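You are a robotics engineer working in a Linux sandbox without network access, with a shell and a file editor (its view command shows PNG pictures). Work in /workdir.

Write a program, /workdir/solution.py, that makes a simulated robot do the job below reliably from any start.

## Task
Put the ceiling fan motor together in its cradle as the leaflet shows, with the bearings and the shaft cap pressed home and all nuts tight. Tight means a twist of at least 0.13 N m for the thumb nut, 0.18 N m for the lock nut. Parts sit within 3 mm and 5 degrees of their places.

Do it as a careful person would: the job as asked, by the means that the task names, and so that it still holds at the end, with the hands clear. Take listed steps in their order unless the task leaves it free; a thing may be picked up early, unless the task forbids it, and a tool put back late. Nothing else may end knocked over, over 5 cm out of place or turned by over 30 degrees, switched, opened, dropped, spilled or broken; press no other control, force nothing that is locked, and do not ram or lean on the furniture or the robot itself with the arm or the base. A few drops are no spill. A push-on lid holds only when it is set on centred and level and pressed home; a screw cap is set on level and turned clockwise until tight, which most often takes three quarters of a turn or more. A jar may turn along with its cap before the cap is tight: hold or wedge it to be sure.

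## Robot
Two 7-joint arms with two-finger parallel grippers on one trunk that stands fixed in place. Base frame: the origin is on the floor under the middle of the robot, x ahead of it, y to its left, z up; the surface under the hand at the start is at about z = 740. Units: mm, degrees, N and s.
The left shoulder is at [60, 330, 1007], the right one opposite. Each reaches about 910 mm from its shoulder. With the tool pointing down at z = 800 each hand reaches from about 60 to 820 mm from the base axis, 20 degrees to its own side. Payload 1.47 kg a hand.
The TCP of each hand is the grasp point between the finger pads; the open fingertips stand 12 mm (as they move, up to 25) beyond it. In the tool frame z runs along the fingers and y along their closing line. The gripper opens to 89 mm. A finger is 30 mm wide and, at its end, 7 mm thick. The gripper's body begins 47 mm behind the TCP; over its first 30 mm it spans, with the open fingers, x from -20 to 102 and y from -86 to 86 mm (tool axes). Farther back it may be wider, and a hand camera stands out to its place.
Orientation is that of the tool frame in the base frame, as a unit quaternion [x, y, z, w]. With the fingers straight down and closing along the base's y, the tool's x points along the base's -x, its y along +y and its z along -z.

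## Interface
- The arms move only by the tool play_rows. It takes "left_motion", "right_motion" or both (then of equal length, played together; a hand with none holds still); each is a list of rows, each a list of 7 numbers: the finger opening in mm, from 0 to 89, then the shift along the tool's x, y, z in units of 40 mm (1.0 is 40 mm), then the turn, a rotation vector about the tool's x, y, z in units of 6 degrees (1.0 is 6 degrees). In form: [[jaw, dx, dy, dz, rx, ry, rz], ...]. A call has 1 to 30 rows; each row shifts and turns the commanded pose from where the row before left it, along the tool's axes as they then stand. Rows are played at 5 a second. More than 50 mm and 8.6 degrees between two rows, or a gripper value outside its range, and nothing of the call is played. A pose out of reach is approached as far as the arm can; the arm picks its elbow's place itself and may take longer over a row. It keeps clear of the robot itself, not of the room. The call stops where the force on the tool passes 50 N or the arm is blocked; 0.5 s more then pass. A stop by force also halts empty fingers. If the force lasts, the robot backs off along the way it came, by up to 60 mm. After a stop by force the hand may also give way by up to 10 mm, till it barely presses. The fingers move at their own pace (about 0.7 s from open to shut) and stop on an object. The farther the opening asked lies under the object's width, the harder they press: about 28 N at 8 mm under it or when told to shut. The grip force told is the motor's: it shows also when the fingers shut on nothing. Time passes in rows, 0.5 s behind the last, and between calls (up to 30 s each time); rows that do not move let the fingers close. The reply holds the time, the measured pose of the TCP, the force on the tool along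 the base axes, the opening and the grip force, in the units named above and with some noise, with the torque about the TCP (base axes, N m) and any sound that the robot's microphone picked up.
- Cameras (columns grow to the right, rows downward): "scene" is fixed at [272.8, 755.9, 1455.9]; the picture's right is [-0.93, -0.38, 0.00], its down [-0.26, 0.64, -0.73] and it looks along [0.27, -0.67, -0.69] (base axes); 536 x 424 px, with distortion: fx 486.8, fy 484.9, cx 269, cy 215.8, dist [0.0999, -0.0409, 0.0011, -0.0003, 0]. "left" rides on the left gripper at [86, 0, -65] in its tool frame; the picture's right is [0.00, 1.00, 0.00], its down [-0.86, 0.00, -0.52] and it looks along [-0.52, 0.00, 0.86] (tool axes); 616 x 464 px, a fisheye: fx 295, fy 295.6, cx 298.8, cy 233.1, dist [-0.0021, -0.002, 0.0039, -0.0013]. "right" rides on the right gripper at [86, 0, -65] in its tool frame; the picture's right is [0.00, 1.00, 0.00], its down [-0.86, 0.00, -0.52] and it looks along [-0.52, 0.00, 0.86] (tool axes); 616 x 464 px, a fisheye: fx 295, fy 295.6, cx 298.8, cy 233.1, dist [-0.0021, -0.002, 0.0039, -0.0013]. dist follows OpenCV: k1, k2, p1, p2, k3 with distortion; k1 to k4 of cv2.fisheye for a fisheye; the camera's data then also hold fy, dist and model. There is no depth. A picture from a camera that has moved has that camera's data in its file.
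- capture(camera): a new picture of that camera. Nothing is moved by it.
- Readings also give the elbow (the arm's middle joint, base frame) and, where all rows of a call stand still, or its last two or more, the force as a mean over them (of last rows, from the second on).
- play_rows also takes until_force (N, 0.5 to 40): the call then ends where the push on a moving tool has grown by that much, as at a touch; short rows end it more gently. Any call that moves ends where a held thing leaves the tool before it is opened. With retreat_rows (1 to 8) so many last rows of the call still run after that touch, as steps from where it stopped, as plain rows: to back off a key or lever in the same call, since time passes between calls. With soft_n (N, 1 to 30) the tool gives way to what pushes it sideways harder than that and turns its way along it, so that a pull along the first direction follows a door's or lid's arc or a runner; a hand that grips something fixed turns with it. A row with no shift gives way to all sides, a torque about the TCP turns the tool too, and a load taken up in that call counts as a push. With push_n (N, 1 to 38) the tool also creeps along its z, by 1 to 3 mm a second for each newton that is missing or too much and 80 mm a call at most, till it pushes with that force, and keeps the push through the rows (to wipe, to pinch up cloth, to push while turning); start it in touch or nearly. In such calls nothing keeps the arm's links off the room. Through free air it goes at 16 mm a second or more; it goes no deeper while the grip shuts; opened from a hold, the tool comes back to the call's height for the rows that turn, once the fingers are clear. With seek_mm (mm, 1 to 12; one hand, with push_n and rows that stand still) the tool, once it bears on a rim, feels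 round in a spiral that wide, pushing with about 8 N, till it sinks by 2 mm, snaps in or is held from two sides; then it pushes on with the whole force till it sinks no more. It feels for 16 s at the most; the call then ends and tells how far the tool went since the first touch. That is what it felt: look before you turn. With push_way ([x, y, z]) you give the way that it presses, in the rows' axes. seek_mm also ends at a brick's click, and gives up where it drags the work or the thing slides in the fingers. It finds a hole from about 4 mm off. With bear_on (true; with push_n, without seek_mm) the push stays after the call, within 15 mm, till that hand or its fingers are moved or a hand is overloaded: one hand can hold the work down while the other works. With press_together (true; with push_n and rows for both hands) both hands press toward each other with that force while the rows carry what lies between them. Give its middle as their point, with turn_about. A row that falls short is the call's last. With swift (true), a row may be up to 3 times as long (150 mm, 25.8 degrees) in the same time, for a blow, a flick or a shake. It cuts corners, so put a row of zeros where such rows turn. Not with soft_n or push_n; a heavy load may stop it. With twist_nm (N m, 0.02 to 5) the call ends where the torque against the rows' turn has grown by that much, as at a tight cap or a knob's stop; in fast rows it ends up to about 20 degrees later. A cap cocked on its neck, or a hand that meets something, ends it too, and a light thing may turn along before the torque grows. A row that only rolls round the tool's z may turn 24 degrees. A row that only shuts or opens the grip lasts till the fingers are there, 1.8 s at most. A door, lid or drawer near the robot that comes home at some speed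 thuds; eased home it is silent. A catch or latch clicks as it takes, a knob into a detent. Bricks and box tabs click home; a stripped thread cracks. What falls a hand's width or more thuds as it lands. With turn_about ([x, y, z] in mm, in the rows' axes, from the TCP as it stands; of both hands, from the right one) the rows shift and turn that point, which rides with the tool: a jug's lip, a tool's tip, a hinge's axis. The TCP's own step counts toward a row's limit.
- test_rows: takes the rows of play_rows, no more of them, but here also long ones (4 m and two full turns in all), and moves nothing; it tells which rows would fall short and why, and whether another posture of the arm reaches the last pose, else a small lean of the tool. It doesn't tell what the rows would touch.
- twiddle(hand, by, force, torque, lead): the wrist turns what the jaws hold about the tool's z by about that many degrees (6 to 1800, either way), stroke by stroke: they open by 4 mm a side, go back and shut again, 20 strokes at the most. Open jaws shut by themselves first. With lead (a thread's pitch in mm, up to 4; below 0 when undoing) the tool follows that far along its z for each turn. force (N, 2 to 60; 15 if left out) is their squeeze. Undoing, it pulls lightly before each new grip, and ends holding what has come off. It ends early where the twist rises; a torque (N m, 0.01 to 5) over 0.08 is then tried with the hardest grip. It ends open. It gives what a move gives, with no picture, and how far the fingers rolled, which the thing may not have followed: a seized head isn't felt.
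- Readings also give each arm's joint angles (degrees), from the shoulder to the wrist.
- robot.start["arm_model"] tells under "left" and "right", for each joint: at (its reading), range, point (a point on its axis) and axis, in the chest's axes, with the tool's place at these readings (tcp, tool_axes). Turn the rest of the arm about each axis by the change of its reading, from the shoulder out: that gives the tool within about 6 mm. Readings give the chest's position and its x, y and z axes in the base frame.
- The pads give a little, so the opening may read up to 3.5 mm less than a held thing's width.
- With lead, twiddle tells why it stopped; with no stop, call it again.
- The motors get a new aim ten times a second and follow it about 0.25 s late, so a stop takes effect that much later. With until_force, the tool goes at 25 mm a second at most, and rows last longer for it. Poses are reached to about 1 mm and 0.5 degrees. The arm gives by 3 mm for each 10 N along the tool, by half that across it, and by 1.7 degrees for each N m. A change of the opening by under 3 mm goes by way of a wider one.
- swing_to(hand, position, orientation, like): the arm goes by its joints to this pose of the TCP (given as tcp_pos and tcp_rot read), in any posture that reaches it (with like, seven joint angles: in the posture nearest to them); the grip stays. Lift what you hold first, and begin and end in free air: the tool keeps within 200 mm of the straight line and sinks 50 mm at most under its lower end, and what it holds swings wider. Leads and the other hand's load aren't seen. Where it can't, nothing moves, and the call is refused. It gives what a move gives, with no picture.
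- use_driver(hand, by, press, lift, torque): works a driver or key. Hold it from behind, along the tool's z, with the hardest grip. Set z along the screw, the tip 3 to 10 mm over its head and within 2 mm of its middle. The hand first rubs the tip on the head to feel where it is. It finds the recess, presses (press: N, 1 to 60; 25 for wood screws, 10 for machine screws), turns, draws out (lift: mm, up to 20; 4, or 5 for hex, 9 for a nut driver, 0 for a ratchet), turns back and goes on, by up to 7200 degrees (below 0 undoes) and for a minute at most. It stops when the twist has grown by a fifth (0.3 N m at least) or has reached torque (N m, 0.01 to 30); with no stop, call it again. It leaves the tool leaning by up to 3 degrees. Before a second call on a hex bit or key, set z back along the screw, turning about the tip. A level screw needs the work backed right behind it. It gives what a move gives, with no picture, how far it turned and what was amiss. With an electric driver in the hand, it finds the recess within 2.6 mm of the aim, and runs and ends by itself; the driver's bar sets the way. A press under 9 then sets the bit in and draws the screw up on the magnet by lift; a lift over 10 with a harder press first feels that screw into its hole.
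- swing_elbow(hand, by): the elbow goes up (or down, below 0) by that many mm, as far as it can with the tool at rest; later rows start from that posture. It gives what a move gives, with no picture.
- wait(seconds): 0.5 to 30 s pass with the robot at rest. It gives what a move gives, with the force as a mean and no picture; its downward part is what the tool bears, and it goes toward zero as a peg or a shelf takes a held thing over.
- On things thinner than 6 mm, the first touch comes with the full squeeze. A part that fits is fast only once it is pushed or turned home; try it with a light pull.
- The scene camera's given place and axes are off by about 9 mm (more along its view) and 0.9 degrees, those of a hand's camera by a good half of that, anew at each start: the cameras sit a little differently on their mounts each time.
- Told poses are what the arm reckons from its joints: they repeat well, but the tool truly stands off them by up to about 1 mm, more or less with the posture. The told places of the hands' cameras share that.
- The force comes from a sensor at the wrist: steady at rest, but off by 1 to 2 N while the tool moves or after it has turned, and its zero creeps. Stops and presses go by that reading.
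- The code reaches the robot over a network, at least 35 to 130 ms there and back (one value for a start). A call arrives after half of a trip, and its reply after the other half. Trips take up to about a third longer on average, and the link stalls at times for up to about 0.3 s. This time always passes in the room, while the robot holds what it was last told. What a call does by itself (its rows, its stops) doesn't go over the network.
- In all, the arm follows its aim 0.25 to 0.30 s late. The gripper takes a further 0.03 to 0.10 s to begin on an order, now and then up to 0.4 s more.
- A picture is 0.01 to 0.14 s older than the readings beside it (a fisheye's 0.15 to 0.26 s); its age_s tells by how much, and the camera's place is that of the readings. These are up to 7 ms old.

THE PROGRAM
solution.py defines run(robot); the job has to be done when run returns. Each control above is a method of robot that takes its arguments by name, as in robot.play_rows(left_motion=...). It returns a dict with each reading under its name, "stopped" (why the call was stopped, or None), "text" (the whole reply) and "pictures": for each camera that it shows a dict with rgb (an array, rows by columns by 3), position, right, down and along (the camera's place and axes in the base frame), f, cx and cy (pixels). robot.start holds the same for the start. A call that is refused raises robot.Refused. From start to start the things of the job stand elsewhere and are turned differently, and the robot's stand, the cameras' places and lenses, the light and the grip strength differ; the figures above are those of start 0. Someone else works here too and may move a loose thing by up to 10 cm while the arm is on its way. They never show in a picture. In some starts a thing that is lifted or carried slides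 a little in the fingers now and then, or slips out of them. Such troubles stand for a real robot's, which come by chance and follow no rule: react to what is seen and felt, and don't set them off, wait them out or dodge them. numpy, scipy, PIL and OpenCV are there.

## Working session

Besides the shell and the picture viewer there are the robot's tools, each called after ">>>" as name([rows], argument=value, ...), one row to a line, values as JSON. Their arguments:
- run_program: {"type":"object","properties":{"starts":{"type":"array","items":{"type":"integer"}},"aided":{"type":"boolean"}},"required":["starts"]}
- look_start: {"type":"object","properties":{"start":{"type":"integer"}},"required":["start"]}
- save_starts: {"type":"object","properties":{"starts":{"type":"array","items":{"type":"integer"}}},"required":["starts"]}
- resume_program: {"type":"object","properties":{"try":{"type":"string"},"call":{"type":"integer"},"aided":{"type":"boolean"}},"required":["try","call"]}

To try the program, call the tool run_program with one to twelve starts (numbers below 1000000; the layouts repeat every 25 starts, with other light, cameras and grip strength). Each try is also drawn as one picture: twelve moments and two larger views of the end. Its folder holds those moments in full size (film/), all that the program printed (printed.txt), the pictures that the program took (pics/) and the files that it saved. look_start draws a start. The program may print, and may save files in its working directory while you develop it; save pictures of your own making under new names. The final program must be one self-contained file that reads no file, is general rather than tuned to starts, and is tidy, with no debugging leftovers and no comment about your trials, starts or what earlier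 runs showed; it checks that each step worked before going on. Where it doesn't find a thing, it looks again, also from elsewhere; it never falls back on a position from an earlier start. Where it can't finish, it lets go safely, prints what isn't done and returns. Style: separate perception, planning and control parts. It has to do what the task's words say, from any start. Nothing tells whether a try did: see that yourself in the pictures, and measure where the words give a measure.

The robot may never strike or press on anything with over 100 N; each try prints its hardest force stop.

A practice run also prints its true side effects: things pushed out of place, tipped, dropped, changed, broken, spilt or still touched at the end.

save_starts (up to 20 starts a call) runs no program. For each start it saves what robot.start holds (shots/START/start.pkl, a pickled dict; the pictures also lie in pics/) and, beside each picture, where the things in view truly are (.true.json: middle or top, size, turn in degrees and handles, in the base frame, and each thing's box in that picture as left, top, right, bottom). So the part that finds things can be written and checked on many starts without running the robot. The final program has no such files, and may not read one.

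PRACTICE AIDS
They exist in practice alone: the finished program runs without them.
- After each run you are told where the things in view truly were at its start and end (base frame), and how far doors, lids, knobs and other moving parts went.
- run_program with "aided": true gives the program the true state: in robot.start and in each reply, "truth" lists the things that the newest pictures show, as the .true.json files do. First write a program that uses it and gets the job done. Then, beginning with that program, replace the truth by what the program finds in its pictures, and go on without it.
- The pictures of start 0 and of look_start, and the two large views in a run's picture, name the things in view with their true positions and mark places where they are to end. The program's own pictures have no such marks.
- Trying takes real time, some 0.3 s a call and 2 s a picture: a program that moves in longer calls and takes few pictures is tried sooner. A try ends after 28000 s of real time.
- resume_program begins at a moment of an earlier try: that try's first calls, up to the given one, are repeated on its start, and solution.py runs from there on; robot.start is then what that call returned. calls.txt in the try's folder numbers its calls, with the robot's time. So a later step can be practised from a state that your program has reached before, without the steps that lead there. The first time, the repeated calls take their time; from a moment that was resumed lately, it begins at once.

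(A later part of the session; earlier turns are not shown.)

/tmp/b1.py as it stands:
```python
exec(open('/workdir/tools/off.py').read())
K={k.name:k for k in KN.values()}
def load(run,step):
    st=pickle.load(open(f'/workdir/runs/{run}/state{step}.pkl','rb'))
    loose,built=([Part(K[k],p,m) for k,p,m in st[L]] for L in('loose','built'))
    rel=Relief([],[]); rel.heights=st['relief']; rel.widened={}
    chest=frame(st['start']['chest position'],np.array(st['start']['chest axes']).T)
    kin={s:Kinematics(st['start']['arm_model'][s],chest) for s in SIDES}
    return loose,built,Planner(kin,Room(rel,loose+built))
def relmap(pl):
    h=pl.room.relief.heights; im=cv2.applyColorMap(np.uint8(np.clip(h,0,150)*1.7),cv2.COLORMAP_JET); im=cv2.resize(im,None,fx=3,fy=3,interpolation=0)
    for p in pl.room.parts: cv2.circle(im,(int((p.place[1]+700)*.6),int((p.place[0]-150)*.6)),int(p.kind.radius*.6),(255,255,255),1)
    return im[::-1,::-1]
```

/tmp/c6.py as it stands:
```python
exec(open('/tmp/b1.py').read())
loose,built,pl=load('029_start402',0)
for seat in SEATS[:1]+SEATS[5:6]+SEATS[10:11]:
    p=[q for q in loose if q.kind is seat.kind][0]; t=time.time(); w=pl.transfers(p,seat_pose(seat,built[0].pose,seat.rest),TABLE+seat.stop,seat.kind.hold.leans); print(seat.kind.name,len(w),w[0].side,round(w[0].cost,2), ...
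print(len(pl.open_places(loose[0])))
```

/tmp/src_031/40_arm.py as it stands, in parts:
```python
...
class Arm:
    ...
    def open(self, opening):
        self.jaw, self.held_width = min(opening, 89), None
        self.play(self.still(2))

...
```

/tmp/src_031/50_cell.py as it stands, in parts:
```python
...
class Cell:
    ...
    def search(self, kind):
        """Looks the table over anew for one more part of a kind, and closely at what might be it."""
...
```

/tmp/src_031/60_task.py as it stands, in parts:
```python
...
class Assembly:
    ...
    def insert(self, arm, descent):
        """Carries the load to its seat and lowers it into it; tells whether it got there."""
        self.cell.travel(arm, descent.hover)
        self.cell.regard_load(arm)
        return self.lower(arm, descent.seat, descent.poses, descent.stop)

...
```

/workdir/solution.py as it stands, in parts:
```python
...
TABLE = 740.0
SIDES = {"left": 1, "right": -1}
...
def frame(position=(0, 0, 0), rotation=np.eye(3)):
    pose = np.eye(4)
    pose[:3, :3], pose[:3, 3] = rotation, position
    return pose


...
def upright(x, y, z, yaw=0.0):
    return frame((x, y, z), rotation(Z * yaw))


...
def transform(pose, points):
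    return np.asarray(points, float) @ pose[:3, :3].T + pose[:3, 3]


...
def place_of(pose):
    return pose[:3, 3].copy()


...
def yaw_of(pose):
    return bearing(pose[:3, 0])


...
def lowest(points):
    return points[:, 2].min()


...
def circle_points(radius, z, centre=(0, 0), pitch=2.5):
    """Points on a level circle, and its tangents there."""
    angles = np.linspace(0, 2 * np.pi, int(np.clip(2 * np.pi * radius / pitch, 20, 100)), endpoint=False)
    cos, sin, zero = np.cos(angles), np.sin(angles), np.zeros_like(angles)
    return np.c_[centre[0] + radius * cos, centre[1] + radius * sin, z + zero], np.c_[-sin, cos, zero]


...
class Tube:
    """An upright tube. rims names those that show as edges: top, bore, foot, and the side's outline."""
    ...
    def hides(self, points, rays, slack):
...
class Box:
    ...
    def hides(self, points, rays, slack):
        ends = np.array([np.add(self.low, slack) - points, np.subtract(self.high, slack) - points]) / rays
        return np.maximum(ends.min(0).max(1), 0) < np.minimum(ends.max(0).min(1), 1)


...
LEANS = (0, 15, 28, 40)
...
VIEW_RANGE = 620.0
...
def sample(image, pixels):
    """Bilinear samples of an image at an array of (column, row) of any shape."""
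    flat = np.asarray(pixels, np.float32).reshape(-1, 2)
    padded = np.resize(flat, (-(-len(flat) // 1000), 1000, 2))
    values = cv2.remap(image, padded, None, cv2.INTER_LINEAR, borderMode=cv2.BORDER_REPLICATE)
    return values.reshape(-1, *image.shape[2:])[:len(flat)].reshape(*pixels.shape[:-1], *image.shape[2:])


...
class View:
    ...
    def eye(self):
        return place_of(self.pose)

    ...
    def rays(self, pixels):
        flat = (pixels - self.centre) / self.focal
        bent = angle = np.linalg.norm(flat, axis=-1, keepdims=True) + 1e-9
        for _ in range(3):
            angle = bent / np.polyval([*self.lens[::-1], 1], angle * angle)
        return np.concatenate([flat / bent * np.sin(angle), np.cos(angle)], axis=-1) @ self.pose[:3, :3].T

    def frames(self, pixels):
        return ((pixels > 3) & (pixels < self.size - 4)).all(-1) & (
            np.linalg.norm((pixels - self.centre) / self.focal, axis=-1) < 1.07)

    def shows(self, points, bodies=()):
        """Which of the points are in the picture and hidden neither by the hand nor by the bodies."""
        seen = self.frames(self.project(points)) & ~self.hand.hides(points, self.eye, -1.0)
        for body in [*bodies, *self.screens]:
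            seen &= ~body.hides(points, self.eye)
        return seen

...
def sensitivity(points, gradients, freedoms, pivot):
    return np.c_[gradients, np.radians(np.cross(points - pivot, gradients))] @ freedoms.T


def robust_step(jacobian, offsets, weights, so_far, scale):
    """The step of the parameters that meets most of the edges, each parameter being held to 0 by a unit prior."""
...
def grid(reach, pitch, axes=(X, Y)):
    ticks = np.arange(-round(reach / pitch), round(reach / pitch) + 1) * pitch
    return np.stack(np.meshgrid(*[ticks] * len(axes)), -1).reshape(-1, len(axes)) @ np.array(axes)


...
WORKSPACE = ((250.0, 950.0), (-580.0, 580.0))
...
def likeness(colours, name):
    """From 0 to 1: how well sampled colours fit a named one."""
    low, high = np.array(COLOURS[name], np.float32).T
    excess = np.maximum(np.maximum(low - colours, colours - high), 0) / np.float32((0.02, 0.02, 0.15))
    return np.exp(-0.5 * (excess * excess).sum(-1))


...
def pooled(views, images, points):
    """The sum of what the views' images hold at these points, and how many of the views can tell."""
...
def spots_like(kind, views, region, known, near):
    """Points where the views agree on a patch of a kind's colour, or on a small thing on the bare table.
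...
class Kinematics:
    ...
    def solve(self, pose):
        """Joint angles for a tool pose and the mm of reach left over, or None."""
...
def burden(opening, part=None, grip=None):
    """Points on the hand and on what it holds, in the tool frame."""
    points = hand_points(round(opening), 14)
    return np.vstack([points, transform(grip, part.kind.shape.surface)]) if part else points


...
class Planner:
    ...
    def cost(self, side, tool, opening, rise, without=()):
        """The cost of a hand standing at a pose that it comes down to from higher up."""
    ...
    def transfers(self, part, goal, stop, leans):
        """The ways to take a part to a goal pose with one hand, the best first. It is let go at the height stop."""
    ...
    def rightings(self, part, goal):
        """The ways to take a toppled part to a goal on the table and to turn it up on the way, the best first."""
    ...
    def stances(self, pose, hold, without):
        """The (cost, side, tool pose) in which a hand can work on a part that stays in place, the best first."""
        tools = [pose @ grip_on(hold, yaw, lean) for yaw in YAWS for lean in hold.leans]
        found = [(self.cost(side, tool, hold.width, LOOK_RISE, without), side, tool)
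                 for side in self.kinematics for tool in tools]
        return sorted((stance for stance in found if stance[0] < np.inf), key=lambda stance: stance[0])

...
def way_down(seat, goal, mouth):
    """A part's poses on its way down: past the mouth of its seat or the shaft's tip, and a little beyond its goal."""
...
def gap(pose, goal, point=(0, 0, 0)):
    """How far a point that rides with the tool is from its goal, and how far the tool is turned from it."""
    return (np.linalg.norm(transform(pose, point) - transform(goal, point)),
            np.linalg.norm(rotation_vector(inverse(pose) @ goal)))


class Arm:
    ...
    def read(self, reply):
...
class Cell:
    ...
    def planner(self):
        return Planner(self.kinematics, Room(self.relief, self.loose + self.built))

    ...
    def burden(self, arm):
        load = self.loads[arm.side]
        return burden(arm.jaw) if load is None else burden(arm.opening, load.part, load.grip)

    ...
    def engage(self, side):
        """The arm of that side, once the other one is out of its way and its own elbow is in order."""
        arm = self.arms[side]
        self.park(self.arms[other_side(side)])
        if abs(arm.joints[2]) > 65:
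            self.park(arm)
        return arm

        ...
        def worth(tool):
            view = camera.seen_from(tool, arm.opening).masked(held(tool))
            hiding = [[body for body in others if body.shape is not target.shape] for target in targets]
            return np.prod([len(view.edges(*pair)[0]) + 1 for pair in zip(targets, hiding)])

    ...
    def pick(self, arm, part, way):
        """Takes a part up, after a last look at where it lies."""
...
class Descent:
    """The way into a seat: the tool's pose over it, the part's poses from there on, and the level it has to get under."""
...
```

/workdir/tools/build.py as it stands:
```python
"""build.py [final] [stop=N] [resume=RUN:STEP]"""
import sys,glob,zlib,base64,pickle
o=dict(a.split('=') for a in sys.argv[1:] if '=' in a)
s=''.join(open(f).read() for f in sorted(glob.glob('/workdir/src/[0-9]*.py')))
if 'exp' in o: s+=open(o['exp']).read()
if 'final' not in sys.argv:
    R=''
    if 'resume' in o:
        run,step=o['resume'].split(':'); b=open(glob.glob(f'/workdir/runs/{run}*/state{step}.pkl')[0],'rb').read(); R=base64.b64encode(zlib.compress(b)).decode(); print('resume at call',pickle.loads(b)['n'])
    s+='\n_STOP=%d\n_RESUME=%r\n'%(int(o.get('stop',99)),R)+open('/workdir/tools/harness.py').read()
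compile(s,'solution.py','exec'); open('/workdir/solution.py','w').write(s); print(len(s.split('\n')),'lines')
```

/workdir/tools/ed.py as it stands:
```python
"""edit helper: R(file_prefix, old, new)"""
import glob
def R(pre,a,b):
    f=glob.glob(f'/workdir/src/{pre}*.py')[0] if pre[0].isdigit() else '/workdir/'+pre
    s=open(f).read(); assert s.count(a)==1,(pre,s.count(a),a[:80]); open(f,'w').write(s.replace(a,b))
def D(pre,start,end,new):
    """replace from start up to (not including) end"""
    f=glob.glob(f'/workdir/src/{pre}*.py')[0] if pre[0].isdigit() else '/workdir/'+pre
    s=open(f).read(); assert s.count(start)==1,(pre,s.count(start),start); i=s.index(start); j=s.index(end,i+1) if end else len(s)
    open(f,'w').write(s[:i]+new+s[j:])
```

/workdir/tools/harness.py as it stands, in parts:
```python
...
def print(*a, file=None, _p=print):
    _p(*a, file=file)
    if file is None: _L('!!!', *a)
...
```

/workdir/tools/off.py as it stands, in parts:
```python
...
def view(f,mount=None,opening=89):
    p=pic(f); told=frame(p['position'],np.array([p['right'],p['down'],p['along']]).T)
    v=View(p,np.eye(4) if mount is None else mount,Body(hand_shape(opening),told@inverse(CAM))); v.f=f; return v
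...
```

```bash
cd /workdir; g(){ awk -v a=$2 -v b=$3 'NR>=a&&NR<=b' runs/031_start$1/log.txt | grep -E 'stopped in|!!!|lying_at|# (pick|examine|set_up|relocate)|grip_seen' | cut -c1-200; echo; }; g 618 188 235; g 619 228 275; g 619 915 965; g 620 303 350; g 620 520 600;  g 620 1068 1170; sed -n 725,737p runs/031_start618/log.txt | cut -c1-140 | head -0; grep -n ' l follow\|l swing' runs/031_start618/log.txt | awk -F: '$1>722 && $1<738' | cut -c1-150
```

```text
 239  346.7 grip_seen blue bearing [239] was (750.0 35.1 739.9 y-0.0 t0.0) now (750.0 35.1 739.9 y-0.0 t0.3) s0.59 TRUE(750.0 36.0 740..751 y17 t0)
 241  349.7 !!! blue bearing: the part slipped out of the fingers
 273  394.5 # examine blue bearing [749.4  34.2 745.5]
 296  438.4 lying_at blue bearing [278, 284, 290, 296] at [750.9  32.7 748. ]: (749.6 34.1 740.0 y119.1 t0.0) centre [749.6  34.1 745.5] m0.63 TRUE(749.0 35.0 740..751 y16 t0)

 282  435.7 grip_seen top cover [282] was (461.8 150.9 740.1 y103.5 t0.0) now (461.8 150.9 739.9 y103.5 t0.2) s0.60 TRUE(461.9 152.6 740..780 y-16 t0)
 284  440.0   . l follow 16  503.2 89.6 908.3 y109.3 l38 o0.0 F [-0.4 -0.8  0.5] J-3,0,25 stopped in row 8 (left hand): the held thing left the tool
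 284  440.0 !!! top cover: the part slipped out of the fingers
 316  486.3 # examine top cover [477.2 140.4 760. ]
 334  527.9 lying_at top cover [320, 325, 330, 334] at [478.2 138.4 784. ]: (477.2 140.0 740.0 y-12.6 t0.0) centre [477.2 140.  760. ] m0.70 TRUE(476.7 141.1 740..780 y-13 t0)
 343  569.0 # pick top cover left lean 38 cost 15.1 (477.2 140.0 740.0 y-12.6 t0.0)

1047 1824.8 grip_seen shaft cap [1047] was (383.2 -184.1 740.2 y0.0 t0.0) now (383.2 -184.3 740.2 y0.0 t0.3) s0.50 TRUE(383.0 -184.0 741..755 y81 t0)
1049 1829.3   . r follow 17  488.3 -103.4 878.8 y-164.9 l0 o0.0 F [1.1 0.6 0.7] J10,9,18 stopped in row 11 (right hand): the held thing left the tool
1049 1829.3 !!! shaft cap: the part slipped out of the fingers
1082 1876.6 # examine shaft cap [ 452.5 -130.2  747. ]
1105 1913.8 lying_at shaft cap [1087, 1093, 1099, 1105] at [ 452.5 -130.2  748. ]: (452.4 -130.2 740.0 y180.0 t0.0) centre [ 452.4 -130.2  747. ] m0.74 TRUE(452.0 -130.0 740..754 y83 t0)

 379  579.7 grip_seen top cover [379] was (441.1 276.5 740.0 y31.3 t0.0) now (441.1 276.5 739.9 y31.3 t0.4) s0.66 TRUE(440.9 276.1 740..780 y31 t0)
 380  582.1   . l follow 4  437.8 270.6 815.0 y-118.9 l38 o0.0 F [0.3 0.  0.1] J13,2,11 stopped in row 4 (left hand): the held thing left the tool
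 380  582.1 !!! top cover: the part slipped out of the fingers
 412  626.7 # examine top cover [440.4 278.1 760. ]
 431  669.6 lying_at top cover [416, 421, 426, 431] at [441.4 279.1 775. ]: (440.1 277.5 740.0 y31.4 t0.0) centre [440.1 277.5 760. ] m0.65 TRUE(440.9 277.1 740..780 y31 t0)

 627 1030.3 grip_seen thumb nut [627] was (690.0 -105.1 740.5 y0.0 t0.0) now (690.1 -104.9 740.7 y-0.0 t0.8) s0.50 TRUE(689.0 -106.0 740..765 y69 t0)
 629 1034.3   . r follow 19  695.5 2.2 806.6 y-125.7 l1 o0.0 F [0.4 1.2 1.7] J22,64,11 stopped in row 7 (right hand): the held thing left the tool
 629 1034.3 !!! thumb nut: the part slipped out of the fingers
 661 1080.3 # examine thumb nut [ 745. -121.  748.]
 684 1120.6 lying_at thumb nut [666, 672, 678, 684] at [ 748. -121.  748.]: (759.7 -113.9 750.4 y25.4 t91.1) centre [ 748.4 -119.3  750.2] m0.44 TRUE(748.0 -120.0 740..759 y114 t90)
 684 1120.6 # set_up 
 684 1120.6 # relocate 
 684 1120.6 # pick thumb nut right lean 30 cost 6.2 (759.7 -113.9 750.4 y25.4 t91.1)
 701 1149.9 grip_seen thumb nut [701] was (758.9 -113.2 751.0 y24.7 t90.9) now (758.9 -113.2 751.0 y24.7 t90.9) s0.29 TRUE(748.0 -120.0 740..760 y113 t90)
 710 1167.3   . r touch 13 {'until_force': 4} 692.1 -77.2 769.2 y-111.8 l55 o19.8 F [ 0.1 -0.3  0.6]  stopped in row 10 (right hand): the force on the tool changed by as much as was asked
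 711 1168.5 # examine thumb nut [699.8 -58.7 752.9]

1239 2078.6 grip_seen capacitor [1239] was (830.8 -221.7 740.5 y0.0 t0.0) now (831.0 -221.5 741.0 y0.0 t0.3) s0.49 TRUE(831.0 -222.0 740..785 y39 t0)
1241 2083.0   . r follow 23  707.3 -96.2 815.9 y-120.8 l28 o0.0 F [-0.6  0.6  0.6] J4,41,14 stopped in row 11 (right hand): the held thing left the tool
1241 2083.0 !!! capacitor: the part slipped out of the fingers
1273 2127.5 # examine capacitor [ 760. -142.  748.]
1296 2160.1 lying_at capacitor [1278, 1284, 1290, 1296] at [ 756.5 -145.5  748. ]: (766.5 -159.3 753.7 y123.5 t88.7) centre [ 754.1 -140.6  754.2] m0.58 TRUE(754.0 -142.0 737..770 y34 t90)
1296 2160.1 # set_up 
1296 2160.1 # relocate 
1296 2160.1 # pick capacitor right lean 55 cost 6.6 (766.5 -159.3 753.7 y123.5 t88.7)
1312 2184.3 grip_seen capacitor [1312] was (765.5 -159.6 752.2 y123.6 t88.9) now (765.5 -159.6 752.3 y123.6 t89.1) s0.57 TRUE(754.0 -142.0 737..770 y34 t90)
1317 2193.6   . r touch 13 {'until_force': 4} 684.1 -131.3 780.2 y108.7 l30 o26.9 F [-0.2  0.   0.8]  stopped in row 9 (right hand): the force on the tool changed by as much as was asked
1318 2194.8 # examine capacitor [ 679.6 -118.9  763.3]
1342 2224.0 lying_at capacitor [1324, 1330, 1336, 1342] at [ 682.1 -119.4  784. ]: (681.2 -120.8 740.0 y-0.0 t0.0) centre [ 681.2 -120.8  762.5] m0.58 TRUE(681.0 -122.0 740..785 y34 t0)
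1352 2242.2 # pick capacitor right lean 0 cost 0.4 (681.2 -120.8 740.0 y-0.0 t0.0)

733: 847 1389.1   . l follow 15  585.1 128.3 952.8 y90.3 l40 o37.2 F [-1.5  0.3  1. ] J-5,15,14 
734: 848 1390.6   . l follow 3  554.3 162.2 952.6 y90.0 l40 o37.2 F [-1.5  0.5  0.9] J-8,9,13 
735: 851 1393.3   . l follow 4  614.0 163.0 952.7 y89.9 l40 o37.2 F [-1.9  0.1  0.9] J-8,20,13 
736: 854 1395.8   . l follow 3  583.7 127.5 952.7 y90.0 l40 o37.2 F [-1.5  0.4  1. ] J-5,15,15 
```

```bash
cd /workdir; python3 - <<'EOF'
import re,glob,numpy as np
for d in sorted(glob.glob('runs/031_*')):
    J=[];F=0;seek=0;st=None;weak=[];tw=[]
    for l in open(d+'/log.txt'):
        if m:=re.search(r'=== STEP (\d+)',l): st=int(m.group(1))
        if m:=re.search(r' J(-?\d+),(-?\d+),(-?\d+)',l): J.append((abs(int(m.group(3))),st))
        if m:=re.search(r' F \[(.*?)\]',l): F=max(F,np.linalg.norm(np.array(m.group(1).split(),float)))
        if 'seek_mm' in l: weak.append('seek@%d'%st)
        if 'swivel' in l or ("press 6" in l): weak.append('swivel@%d'%st)
        if m:=re.search(r'(recognise|inspect) (.*?) \[.* m(\d\.\d+)',l):
            if float(m.group(3))<0.3: weak.append('%s %s %s'%(m.group(1)[:3],m.group(2),m.group(3)))
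        if m:=re.search(r'grip_seen (.*?) \[.* s(\d\.\d+)',l):
            if float(m.group(2))<0.3: weak.append('grip %s %s'%(m.group(1),m.group(2)))
    print(d[-3:],'maxJ3',max(J),'n>90:',sorted({s for j,s in J if j>90},key=str),'Fmax %.0f'%F,weak)
EOF
```

```text
606 maxJ3 (114, 4) n>90: [4] Fmax 21 ['rec top cover 0.01']
608 maxJ3 (47, 5) n>90: [] Fmax 18 ['seek@10']
609 maxJ3 (48, 6) n>90: [] Fmax 18 ['seek@6', 'seek@10']
611 maxJ3 (97, 13) n>90: [13] Fmax 21 ['seek@5', 'seek@10']
614 maxJ3 (44, 3) n>90: [] Fmax 21 ['seek@6', 'seek@7', 'seek@10', 'seek@13']
618 maxJ3 (145, 8) n>90: [8] Fmax 20 ['seek@5', 'seek@7']
619 maxJ3 (87, 4) n>90: [] Fmax 21 ['seek@6']Traceback (most recent call last):
  File "<stdin>", line 14, in <module>
TypeError: '>' not supported between instances of 'int' and 'NoneType'
```

```bash
cd /workdir; python3 - <<'EOF'
import sys; sys.path.insert(0,'/workdir/tools')
from ed import R,D
R('60','choices[min(2 * attempt, len(choices) - 1)]','choices[np.clip(2 * attempt - 2, 0, len(choices) - 1)]')
EOF
grep -n '!!!\|=== STEP\|stopped in.*left the' runs/029_start405/log.txt | head -8 | cut -c1-190; grep -n 'grip_seen stator' runs/029_start405/log.txt | cut -c1-170; python3 tools/build.py stop=4 resume=029_start405:2; head -5 runs/031_start620/calls.txt | cut -c1-200; grep -c . runs/031_start620/calls.txt; grep -m3 twiddle runs/031_start620/calls.txt | cut -c1-250
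```

```text
31:  58   96.9 === STEP 0 red bearing cpu 33 mem 303 12:33:30
90: 122  204.8 === STEP 1 rotor ring cpu 35 mem 303 12:35:29
135: 173  271.1 === STEP 2 stator cpu 37 mem 303 12:36:56
158: 201  303.9   . l follow 14  609.8 34.0 946.5 y154.3 l0 o0.0 F [ 0.1 -0.8 -0.2] J12,33,21 stopped in row 11 (left hand): the held thing left the tool
159: 201  303.9 !!! stator: the part slipped out of the fingers
191: 260  396.4 !!! stator: no such part is to be seen
220: 316  497.3 !!! stator: no such part is to be seen
221: 316  497.3 !!! Stopped, as no such part is to be seen. Not done: stator, blue bearing, top cover, thumb nut, thumb nut, thumb nut, carrier, lock nut, terminal block, capacitor, canopy, 
155: 198  298.3 grip_seen stator [198] was (670.7 183.3 750.7 y-0.0 t0.0) now (671.0 183.1 751.6 y-0.0 t0.2) s0.53 TRUE(671.0 185.0 750..901 y-104 t0)
resume at call 173
2348 lines
1 3.4 s swing_to
2 6.6 s swing_to
3 8.4 s play_rows
4 9.5 s wait
5 9.6 s capture
1486
583 963.9 s twiddle
585 975.8 s twiddle
849 1415.4 s twiddle
```

>>> resume_program(try="029_start405", call=173, aided=true)

```text
start 405: the program ran to its end; ended at 543 s after 178 calls; force stops 0; side effects: none; picture: runs/032_start405/film.png
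truly, at the start (base frame, mm): rotor ring middle [765.0, 326.0, 748.0], turned -92.0 degrees; wound fan stator middle [671.0, 186.0, 825.0], turned -104.0 degrees; top cover middle [473.0, 202.0, 760.0], turned -86.0 degrees; capacitor carrier middle [578.0, -184.0, 748.0], turned -81.0 degrees; round capacitor middle [796.0, -303.0, 762.0], turned -51.0 degrees; terminal block middle [483.0, -12.0, 752.0], turned 66.0 degrees; canopy middle [581.0, -346.0, 774.0], turned -77.0 degrees; thumb nut middle [316.0, -223.0, 752.0], turned 142.0 degrees; thumb nut middle [552.0, 86.0, 752.0], turned -148.0 degrees; thumb nut middle [461.0, -352.0, 752.0], turned -110.0 degrees; red bearing middle [754.0, -43.0, 745.0], turned -43.0 degrees; blue bearing middle [692.0, -209.0, 745.0], turned -164.0 degrees; lock nut middle [745.0, -338.0, 747.0], turned 36.0 degrees; shaft cap middle [461.0, -234.0, 747.0], turned 57.0 degrees; bottom cover middle [591.0, -30.0, 771.0], turned -90.0 degrees; wooden stator ring middle [671.0, 186.0, 750.0], turned -104.0 degrees
truly, at the end (base frame, mm): rotor ring middle [583.0, -31.0, 778.0], turned -122.0 degrees; wound fan stator middle [583.0, -30.0, 829.0], turned -116.0 degrees; top cover middle [473.0, 202.0, 760.0], turned -86.0 degrees; capacitor carrier middle [578.0, -184.0, 748.0], turned -81.0 degrees; round capacitor middle [796.0, -303.0, 762.0], turned -51.0 degrees; terminal block middle [483.0, -12.0, 752.0], turned 66.0 degrees; canopy middle [581.0, -346.0, 774.0], turned -77.0 degrees; thumb nut middle [316.0, -223.0, 752.0], turned 142.0 degrees; thumb nut middle [552.0, 86.0, 752.0], turned -148.0 degrees; thumb nut middle [461.0, -352.0, 752.0], turned -110.0 degrees; blue bearing middle [583.0, -30.0, 799.0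], turned -149.0 degrees; lock nut middle [745.0, -338.0, 747.0], turned 36.0 degrees; shaft cap middle [461.0, -234.0, 747.0], turned 57.0 degrees; black knob nut middle [502.0, -620.0, 858.0], turned -90.0 degrees; bearing bridge middle [502.0, -660.0, 837.0], turned -90.0 degrees; clamp disc middle [537.0, 495.0, 747.0], turned -90.0 degrees
stator: the part slipped out of the fingers
Stopped, as dev stop. Not done: top cover, thumb nut, thumb nut, thumb nut, carrier, lock nut, terminal block, capacitor, canopy, shaft cap.
```

```bash
cd /workdir; grep -v 'settle\|swing' runs/032_start405/log.txt | awk '/!!! stator/{p=1} p' | grep -v '\. . follow\|\. . open' | head -34 | cut -c1-220; grep 'left the tool' runs/032_start405/log.txt | cut -c1-150;  grep '=== ' runs/032_start405/log.txt
```

```text
 204  305.1 !!! stator: the part slipped out of the fingers
 204  305.1 # withdraw 
 207  311.2 # search 
 235  348.7 find_parts shaft cap 461,-233 m0.69; blue bearing 692,-208 m0.65; canopy 580,-345 m0.58; top cover 464,201 m0.54; lock nut 745,-337 m0.53; carrier 578,-184 m0.50; thumb nut 316,-222 m0.47; thumb nut 461,-352 
 235  348.7 spots_like [643. 110. 775.] [601.  77. 775.] [628.  59. 766.] [589.  95. 784.] [607.  26. 838.]
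 235  348.7 # examine stator [643. 110. 775.]
 253  381.2 spots_like [643. 113. 775.] [679. 158. 784.] [598. 137. 784.] [625.  56. 766.] [625. 158. 793.]
 253  381.2 lying_at stator [239, 243, 248, 253] at [643. 113. 775.]: (636.4 116.4 742.5 y-45.4 t17.8) centre [642.8 109.9 771.1] m0.32 TRUE(653.0 105.0 724..902 y-106 t17)
 253  381.2 lying_at stator [239, 243, 248, 253] at [679. 158. 784.]: (702.9 182.1 779.7 y-143.8 t46.0) centre [685.5 169.3 800.6] m0.03 TRUE(653.0 105.0 724..902 y-106 t17)
 253  381.2 lying_at stator [239, 243, 248, 253] at [598. 137. 784.]: (629.5 112.1 762.6 y153.2 t33.4) centre [614.8 119.5 787.7] m0.04 TRUE(653.0 105.0 724..902 y-106 t17)
 263  404.6 sharpen bottom cover [259, 262] was (582.6 -32.4 748.0 y-0.2 t0.0) now (582.2 -32.3 748.5 y-0.2 t0.0) s0.64 TRUE(582.5 -30.0 748..794 y0 t0)
 263  404.6 # pick stator left lean 3 cost 1.0 (636.4 116.4 742.5 y-45.4 t17.8)
 267  408.8 recognise stator [267] was (636.4 116.4 742.5 y-45.4 t17.8) now (636.4 116.4 742.2 y-44.6 t17.2) m0.41 TRUE(653.0 105.0 724..902 y-106 t17)
 270  413.4   . l touch 6 {'until_force': 5} 669.6 87.7 886.0 y135.6 l2 o24.5 F [0.  0.4 0.2]  
 272  414.5 sharpen stator [267, 272] was (636.4 116.4 742.2 y-44.6 t17.2) now (635.9 115.7 742.2 y-43.8 t16.7) s0.49 TRUE(653.0 105.0 724..902 y-106 t17)
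 276  418.3 grip_seen stator [276] was (635.7 115.6 742.2 y-43.8 t16.4) now (635.7 115.6 742.3 y-43.8 t16.4) s0.52 TRUE(652.0 104.0 724..903 y-106 t17)
 281  425.2 grip_seen stator [281] was (581.8 -32.7 787.5 y-60.3 t0.4) now (580.7 -32.3 787.6 y-60.3 t0.2) s0.34 TRUE(583.0 -34.0 782..939 y-117 t3)
 281  425.2 # lower (582.2 -32.3 781.5 y-60.2 t0.0) .. (582.2 -32.3 750.5 y-60.2 t0.0) stop 757.5, tool-foot 147.6
 283  427.6   . l touch 2 {'until_force': 4} 584.7 -33.1 928.8 y119.8 l15 o7.9 F [ 0.6  0.1 -6.5]  
 286  432.0   . l touch 16 {'until_force': 4} 584.3 -32.9 918.0 y119.7 l15 o7.9 F [-0.3  0.7 -5.3]  stopped in row 9 (left hand): the force on the tool changed by as much as was asked
 287  434.2   . l press 8 {'push_n': 5} 584.0 -32.9 917.8 y119.7 l15 o7.9 F [-0.6  1.  -2.7]  
 288  450.8   . l press 8 {'push_n': 7, 'seek_mm': 3} 583.3 -32.5 903.9 y122.9 l15 o7.9 F [-0.4  0.8 -3.1]  the left tool went since the first touch: [-0.5, 0.3, -14.2] / stopped in row 8 (left hand): it sank and bears a
 289  452.1   . l touch 3 {'until_force': 4} 583.4 -32.1 903.9 y121.3 l15 o7.9 F [ 0.2  0.1 -4.4]  stopped in row 3 (left hand): the force on the tool changed by as much as was asked
 290  454.4   . l press 8 {'push_n': 5} 583.6 -32.5 903.9 y120.8 l15 o7.9 F [ 0.5  0.1 -2.6]  
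 299  464.0 sharpen stator [295, 298] was (582.2 -32.3 754.0 y-60.2 t0.0) now (581.7 -32.2 754.0 y-60.2 t0.0) s0.51 TRUE(582.0 -31.0 754..904 y-116 t0)
 299  464.0 inspect stator [295, 298] want (582.2 -32.3 754.0 y-60.2 t0.0) seen (581.7 -32.2 754.0 y-60.2 t0.0) m0.44 TRUE(582.0 -31.0 754..904 y-116 t0)
 299  464.0 === STEP 3 blue bearing cpu 25 mem 253 00:02:27
 310  481.5 sharpen bottom cover [306, 309] was (582.2 -32.3 748.0 y-0.2 t0.0) now (581.9 -30.5 747.3 y0.0 t0.0) s0.62 TRUE(582.5 -31.0 748..794 y0 t0)
 310  481.5 stator_seen (581.9 -30.5 753.3 y-60.2 t0.2) tip [582.1 -30.8 903.3] s0.52 TRUE(582.0 -31.0 754..904 y-116 t0)
 310  481.5 # pick blue bearing right lean 38 cost 7.1 (691.6 -208.4 740.0 y0.0 t0.0)
 315  487.2 recognise blue bearing [315] was (691.6 -208.4 740.0 y0.0 t0.0) now (691.4 -208.9 740.0 y0.0 t0.0) m0.72 TRUE(692.0 -209.0 740..751 y-164 t0)
 317  490.7   . r touch 6 {'until_force': 5} 686.0 -213.3 773.2 y-135.1 l38 o50.0 F [ 0.2 -0.1  0.1]  
 319  491.8 sharpen blue bearing [315, 319] was (691.4 -208.9 740.0 y0.0 t0.0) now (691.3 -208.9 739.4 y-0.0 t0.0) s0.73 TRUE(692.0 -209.0 740..751 y-164 t0)
 323  495.4 grip_seen blue bearing [323] was (690.8 -208.5 739.4 y-0.0 t0.0) now (690.8 -208.4 738.6 y-0.0 t0.2) s0.66 TRUE(691.0 -208.0 740..751 y-164 t0)
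 204  305.1   . l follow 14  608.8 35.2 945.3 y154.6 l0 o0.0 F [-0.3 -0.9 -0.3] J13,33,21 stopped in row 11 (left hand): the held thing left the tool
 177  273.5 === STEP 2 stator cpu 1 mem 141 23:55:48
 299  464.0 === STEP 3 blue bearing cpu 25 mem 253 00:02:27
 348  537.0 === STEP 4 top cover cpu 27 mem 253 00:04:50
 351  543.3 === END cpu 27 00:04:58
```

```bash
cd /workdir; python3 tools/build.py final; cp solution.py /tmp/pre_tidy.py; grep -n '.\{121,\}' src/*.py | sed 's/^src\///'; grep -n '#' solution.py | grep -v '====' | cut -c1-140
```

```text
2250 lines
10_models.py:45:        return np.vstack([circle_points(radius, z, self.at, pitch)[0] for radius in radii for z in (self.low, self.high)])
10_models.py:97:    """Solids, further edges drawn on them, finer ones that show only from near, and rings (radius, z, colour) of paint."""
10_models.py:156:    Tube(0, 51.8, 0, 3.3, rims="top"), Tube(5, 11, 3.5, 16.2), Tube(14.3, 15.9, 3.5, 11.3, (-HOLDER_RADIUS, 0), "top bore foot"),
20_view.py:54:        free = self.frames(coarse) & ~hand.hides(self.eye + 500 * rays.reshape(-1, 3), self.eye, -3.0).reshape(rays.shape[:2])
20_view.py:193:        amounts += robust_step(sensitivity(points, gradients, freedoms, moved_pivot), offsets, weights, amounts, reach / 4)
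22_find.py:83:        tells = view.frames(pixels) * sample(view.free, pixels) * (np.linalg.norm(points - view.eye, axis=-1) < VIEW_RANGE)
22_find.py:107:            self.planes[z, name] = pooled(self.views, [likeness(view.colour, name) for view in self.views], self.cells + z * Z)
23_stray.py:25:    """The highest that the table and the known parts rise within a margin of each point: what a thing there can rest on."""
23_stray.py:29:            tops = np.where(np.hypot(points[..., 0] - x, points[..., 1] - y) < radius + margin, np.maximum(tops, top), tops)
23_stray.py:42:    scores = np.array([maps.ring(radius, z, colour) * (1.1 - maps.ring(around, z, colour)) ** 2 * (z < ceiling) for z in levels])
23_stray.py:74:    """For each attitude, the body that fits best about a point and rests on the table or on something up to a height."""
23_stray.py:80:        levels = levels[abs(levels + np.ptp(heights) / 2 - point[2]) < np.ptp(heights) / 2 + 9] if top > TABLE else levels
23_stray.py:106:        pose = upright(*pose[:2, 3], next((z for z in kind.floors if abs(z - pose[2, 3]) < 3), pose[2, 3]), yaw_of(pose))
30_plan.py:59:            joints += np.degrees(self.EASE * (np.linalg.solve(jacobian @ jacobian.T + damping * np.eye(6), error) @ jacobian))
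30_plan.py:159:    """A way to move a part: the hand, its pose in the part's frame, its opening, and the part's pose in its goal's frame."""
30_plan.py:244:        """The longest clockwise roll that a hand has room for at a tool's place: its first pose, its angle and its cost.
30_plan.py:302:                if view.shows(point + grid(size + 8, (size + 8) / 2)).all() and lowest(transform(tool, burden(89))) > TABLE + 35:
50_cell.py:172:        side = max(SIDES, key=lambda side: len(stops[side]) + SIDES[side] * point[1] / 200 - 0.4 * (side in self.parked))
50_cell.py:192:            leads += spots_like(kind, views, WORKSPACE, self.loose + self.built, near)[:3] + [part.centre for part in new]
50_cell.py:286:            for way in (planner.rightings(part, spot) if part.toppled else planner.transfers(part, spot, TABLE, LEANS))[:1]:
60_task.py:13:    """The way into a seat: the tool's pose over it, the part's poses from there on, and the level it has to get under."""
60_task.py:119:        return Descent(seat, hover, way_down(seat, goal, place_of(goal) if mouth is None else mouth), TABLE + seat.stop + level)
60_task.py:197:        _, side, tool = min(stances, key=lambda stance: stance[0] + sum(gap(cell.arms[stance[1]].pose, stance[2])) / 100)
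25:# Geometry
118:# Models: the shapes of the parts and of the hand
370:# The terminal block's width by the bearing of the closing line in its frame.
384:# How the nearly shut fingertips stand on the parts that are pressed home.
421:# Ranges of log(red / green), log(blue / green) and log(green), each less that of the table.
439:# Perception: pictures, and fitting shapes to their edges
704:# Perception: finding the parts on the table
906:# Perception: a part that has fallen and may lie any way
1027:# Perception: close looks at a part, on the table, in the hand and in the assembly
1092:# Planning: reach, room, grasps and routes
1456:# Control: one arm
1604:# Control: both arms at the table
1923:# The task
1927:PATIENCE = 3600.0  # s of the robot's time, after which a setback is no longer made good
```

```bash
cd /workdir; cat > /tmp/e3.py <<'EOF'
import sys,glob; sys.path.insert(0,'/workdir/tools')
from ed import R,D
def W(pre,line,at):
    """break the unique line containing `line` before `at`, aligned with the innermost open bracket"""
    f=glob.glob(f'/workdir/src/{pre}*.py')[0]; L=open(f).read().split('\n'); i,=[k for k,l in enumerate(L) if line in l and len(l)>120]
    l=L[i]; j=l.index(at); st=[]
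    for k,c in enumerate(l[:j]):
        if c in '([{': st.append(k)
        if c in ')]}': st.pop()
    ind=st[-1]+1 if st else len(l)-len(l.lstrip())
    L[i:i+1]=[l[:j].rstrip(),' '*ind+l[j:]]; open(f,'w').write('\n'.join(L))
W('10','np.vstack([circle_points(radius, z, self.at','for radius in radii')
R('10','Solids, further edges drawn on them, finer ones that show only from near, and rings','Solids, edges drawn on them, finer ones that show only from near, and rings')
W('10','Tube(0, 51.8','Tube(14.3')
R('20','''        free = self.frames(coarse) & ~hand.hides(self.eye + 500 * rays.reshape(-1, 3), self.eye, -3.0).reshape(rays.shape[:2])
''','''        hidden = hand.hides(self.eye + 500 * rays.reshape(-1, 3), self.eye, -3.0)
        free = self.frames(coarse) & ~hidden.reshape(rays.shape[:2])
''')
R('20','''        amounts += robust_step(sensitivity(points, gradients, freedoms, moved_pivot), offsets, weights, amounts, reach / 4)
''','''        jacobian = sensitivity(points, gradients, freedoms, moved_pivot)
        amounts += robust_step(jacobian, offsets, weights, amounts, reach / 4)
''')
R('22','''        tells = view.frames(pixels) * sample(view.free, pixels) * (np.linalg.norm(points - view.eye, axis=-1) < VIEW_RANGE)
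''','''        in_range = np.linalg.norm(points - view.eye, axis=-1) < VIEW_RANGE
        tells = view.frames(pixels) * sample(view.free, pixels) * in_range
''')
R('22','''            self.planes[z, name] = pooled(self.views, [likeness(view.colour, name) for view in self.views], self.cells + z * Z)
''','''            images = [likeness(view.colour, name) for view in self.views]
            self.planes[z, name] = pooled(self.views, images, self.cells + z * Z)
''')
R('23','The highest that the table and the known parts rise within a margin of each point: what a thing there can rest on.','What a thing can rest on: the highest that the table and the known parts rise within a margin of each point.')
R('23','''            tops = np.where(np.hypot(points[..., 0] - x, points[..., 1] - y) < radius + margin, np.maximum(tops, top), tops)
''','''            over = np.hypot(points[..., 0] - x, points[..., 1] - y) < radius + margin
            tops = np.where(over, np.maximum(tops, top), tops)
''')
W('23','scores = np.array([maps.ring','for z in levels')
R('23','the body that fits best about a point and rests on the table or on something up to a height.','the body that fits best about a point, resting on the table or on something up to a top.')
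R('23','''        levels = levels[abs(levels + np.ptp(heights) / 2 - point[2]) < np.ptp(heights) / 2 + 9] if top > TABLE else levels
''','''        if top > TABLE:
            levels = levels[abs(levels + np.ptp(heights) / 2 - point[2]) < np.ptp(heights) / 2 + 9]
''')
R('23','''        pose = upright(*pose[:2, 3], next((z for z in kind.floors if abs(z - pose[2, 3]) < 3), pose[2, 3]), yaw_of(pose))
''','''        level = next((z for z in kind.floors if abs(z - pose[2, 3]) < 3), pose[2, 3])
        pose = upright(*pose[:2, 3], level, yaw_of(pose))
''')
R('30','''            joints += np.degrees(self.EASE * (np.linalg.solve(jacobian @ jacobian.T + damping * np.eye(6), error) @ jacobian))
''','''            pull = np.linalg.solve(jacobian @ jacobian.T + damping * np.eye(6), error)
            joints += np.degrees(self.EASE * (pull @ jacobian))
''')
R('30',"A way to move a part: the hand, its pose in the part's frame, its opening, and the part's pose in its goal's frame.","A way to move a part: the hand, its pose on the part, its opening, and the part's pose in its goal's frame.")
R('30',"The longest clockwise roll that a hand has room for at a tool's place: its first pose, its angle and its cost.","The longest clockwise roll that a hand has room for at a tool's place: its first pose, angle and cost.")
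R('30','''                if view.shows(point + grid(size + 8, (size + 8) / 2)).all() and lowest(transform(tool, burden(89))) > TABLE + 35:
''','''                in_sight = view.shows(point + grid(size + 8, (size + 8) / 2)).all()
                if in_sight and lowest(transform(tool, burden(89))) > TABLE + 35:
''')
R('50','''        side = max(SIDES, key=lambda side: len(stops[side]) + SIDES[side] * point[1] / 200 - 0.4 * (side in self.parked))
''','''        worth = {side: len(stops[side]) + SIDES[side] * point[1] / 200 - 0.4 * (side in self.parked) for side in SIDES}
        side = max(SIDES, key=worth.get)
''')
R('50','''            leads += spots_like(kind, views, WORKSPACE, self.loose + self.built, near)[:3] + [part.centre for part in new]
''','''            leads += spots_like(kind, views, WORKSPACE, self.loose + self.built, near)[:3]
            leads += [part.centre for part in new]
''')
R('50','''            for way in (planner.rightings(part, spot) if part.toppled else planner.transfers(part, spot, TABLE, LEANS))[:1]:
                arm = self.engage(way.side)
                self.pick(arm, part, way)
                self.loads[arm.side].source = spot @ way.spin
''','''            ways = planner.rightings(part, spot) if part.toppled else planner.transfers(part, spot, TABLE, LEANS)
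            if ways:
                arm = self.engage(ways[0].side)
                self.pick(arm, part, ways[0])
                self.loads[arm.side].source = spot @ ways[0].spin
''')
R('60',"The way into a seat: the tool's pose over it, the part's poses from there on, and the level it has to get under.","The way into a seat: the tool's pose over it, the part's poses from there, and the level it has to get under.")
R('60','''        return Descent(seat, hover, way_down(seat, goal, place_of(goal) if mouth is None else mouth), TABLE + seat.stop + level)
''','''        poses = way_down(seat, goal, place_of(goal) if mouth is None else mouth)
        return Descent(seat, hover, poses, TABLE + seat.stop + level)
''')
R('60','''        _, side, tool = min(stances, key=lambda stance: stance[0] + sum(gap(cell.arms[stance[1]].pose, stance[2])) / 100)
''','''        efforts = [cost + sum(gap(cell.arms[side].pose, tool)) / 100 for cost, side, tool in stances]
        _, side, tool = stances[np.argmin(efforts)]
''')
EOF
python3 /tmp/e3.py && python3 tools/build.py final && awk 'length>120' solution.py; diff /tmp/pre_tidy.py solution.py | grep '^>' | cut -c1-130; python3 /tmp/c6.py; python3 /tmp/c1.py 3 4 ; cp -r src /tmp/src_033
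```

```text
2267 lines
>         return np.vstack([circle_points(radius, z, self.at, pitch)[0]
>                           for radius in radii for z in (self.low, self.high)])
>     """Solids, edges drawn on them, finer ones that show only from near, and rings (radius, z, colour) of paint."""
>     Tube(0, 51.8, 0, 3.3, rims="top"), Tube(5, 11, 3.5, 16.2),
>     Tube(14.3, 15.9, 3.5, 11.3, (-HOLDER_RADIUS, 0), "top bore foot"),
>         hidden = hand.hides(self.eye + 500 * rays.reshape(-1, 3), self.eye, -3.0)
>         free = self.frames(coarse) & ~hidden.reshape(rays.shape[:2])
>         jacobian = sensitivity(points, gradients, freedoms, moved_pivot)
>         amounts += robust_step(jacobian, offsets, weights, amounts, reach / 4)
>         in_range = np.linalg.norm(points - view.eye, axis=-1) < VIEW_RANGE
>         tells = view.frames(pixels) * sample(view.free, pixels) * in_range
>             images = [likeness(view.colour, name) for view in self.views]
>             self.planes[z, name] = pooled(self.views, images, self.cells + z * Z)
>     """What a thing can rest on: the highest that the table and the known parts rise within a margin of each point."""
>             over = np.hypot(points[..., 0] - x, points[..., 1] - y) < radius + margin
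>             tops = np.where(over, np.maximum(tops, top), tops)
>     scores = np.array([maps.ring(radius, z, colour) * (1.1 - maps.ring(around, z, colour)) ** 2 * (z < ceiling)
>                        for z in levels])
>     """For each attitude, the body that fits best about a point, resting on the table or on something up to a top."""
>         if top > TABLE:
>             levels = levels[abs(levels + np.ptp(heights) / 2 - point[2]) < np.ptp(heights) / 2 + 9]
>         level = next((z for z in kind.floors if abs(z - pose[2, 3]) < 3), pose[2, 3])
>         pose = upright(*pose[:2, 3], level, yaw_of(pose))
>             pull = np.linalg.solve(jacobian @ jacobian.T + damping * np.eye(6), error)
>             joints += np.degrees(self.EASE * (pull @ jacobian))
>     """A way to move a part: the hand, its pose on the part, its opening, and the part's pose in its goal's frame."""
>         """The longest clockwise roll that a hand has room for at a tool's place: its first pose, angle and cost.
>                 in_sight = view.shows(point + grid(size + 8, (size + 8) / 2)).all()
>                 if in_sight and lowest(transform(tool, burden(89))) > TABLE + 35:
>         worth = {side: len(stops[side]) + SIDES[side] * point[1] / 200 - 0.4 * (side in self.parked) for side in SIDES}
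>         side = max(SIDES, key=worth.get)
>             leads += spots_like(kind, views, WORKSPACE, self.loose + self.built, near)[:3]
>             leads += [part.centre for part in new]
>             ways = planner.rightings(part, spot) if part.toppled else planner.transfers(part, spot, TABLE, LEANS)
>             if ways:
>                 arm = self.engage(ways[0].side)
>                 self.pick(arm, part, ways[0])
>                 self.loads[arm.side].source = spot @ ways[0].spin
>     """The way into a seat: the tool's pose over it, the part's poses from there, and the level it has to get under."""
>         poses = way_down(seat, goal, place_of(goal) if mouth is None else mouth)
>         return Descent(seat, hover, poses, TABLE + seat.stop + level)
>         efforts = [cost + sum(gap(cell.arms[side].pose, tool)) / 100 for cost, side, tool in stances]
>         _, side, tool = stances[np.argmin(efforts)]
red bearing 1625 left 0.33 0.7
thumb nut 1700 right 0.03 0.6
terminal block 12 right 0.7 0.0
6
3 500 capacito t0 -> t0 m0.59 err [-1  0  0] 3s
4 500 capacito t90 -> t90 m0.54 err [-1  1  0] 3s
```

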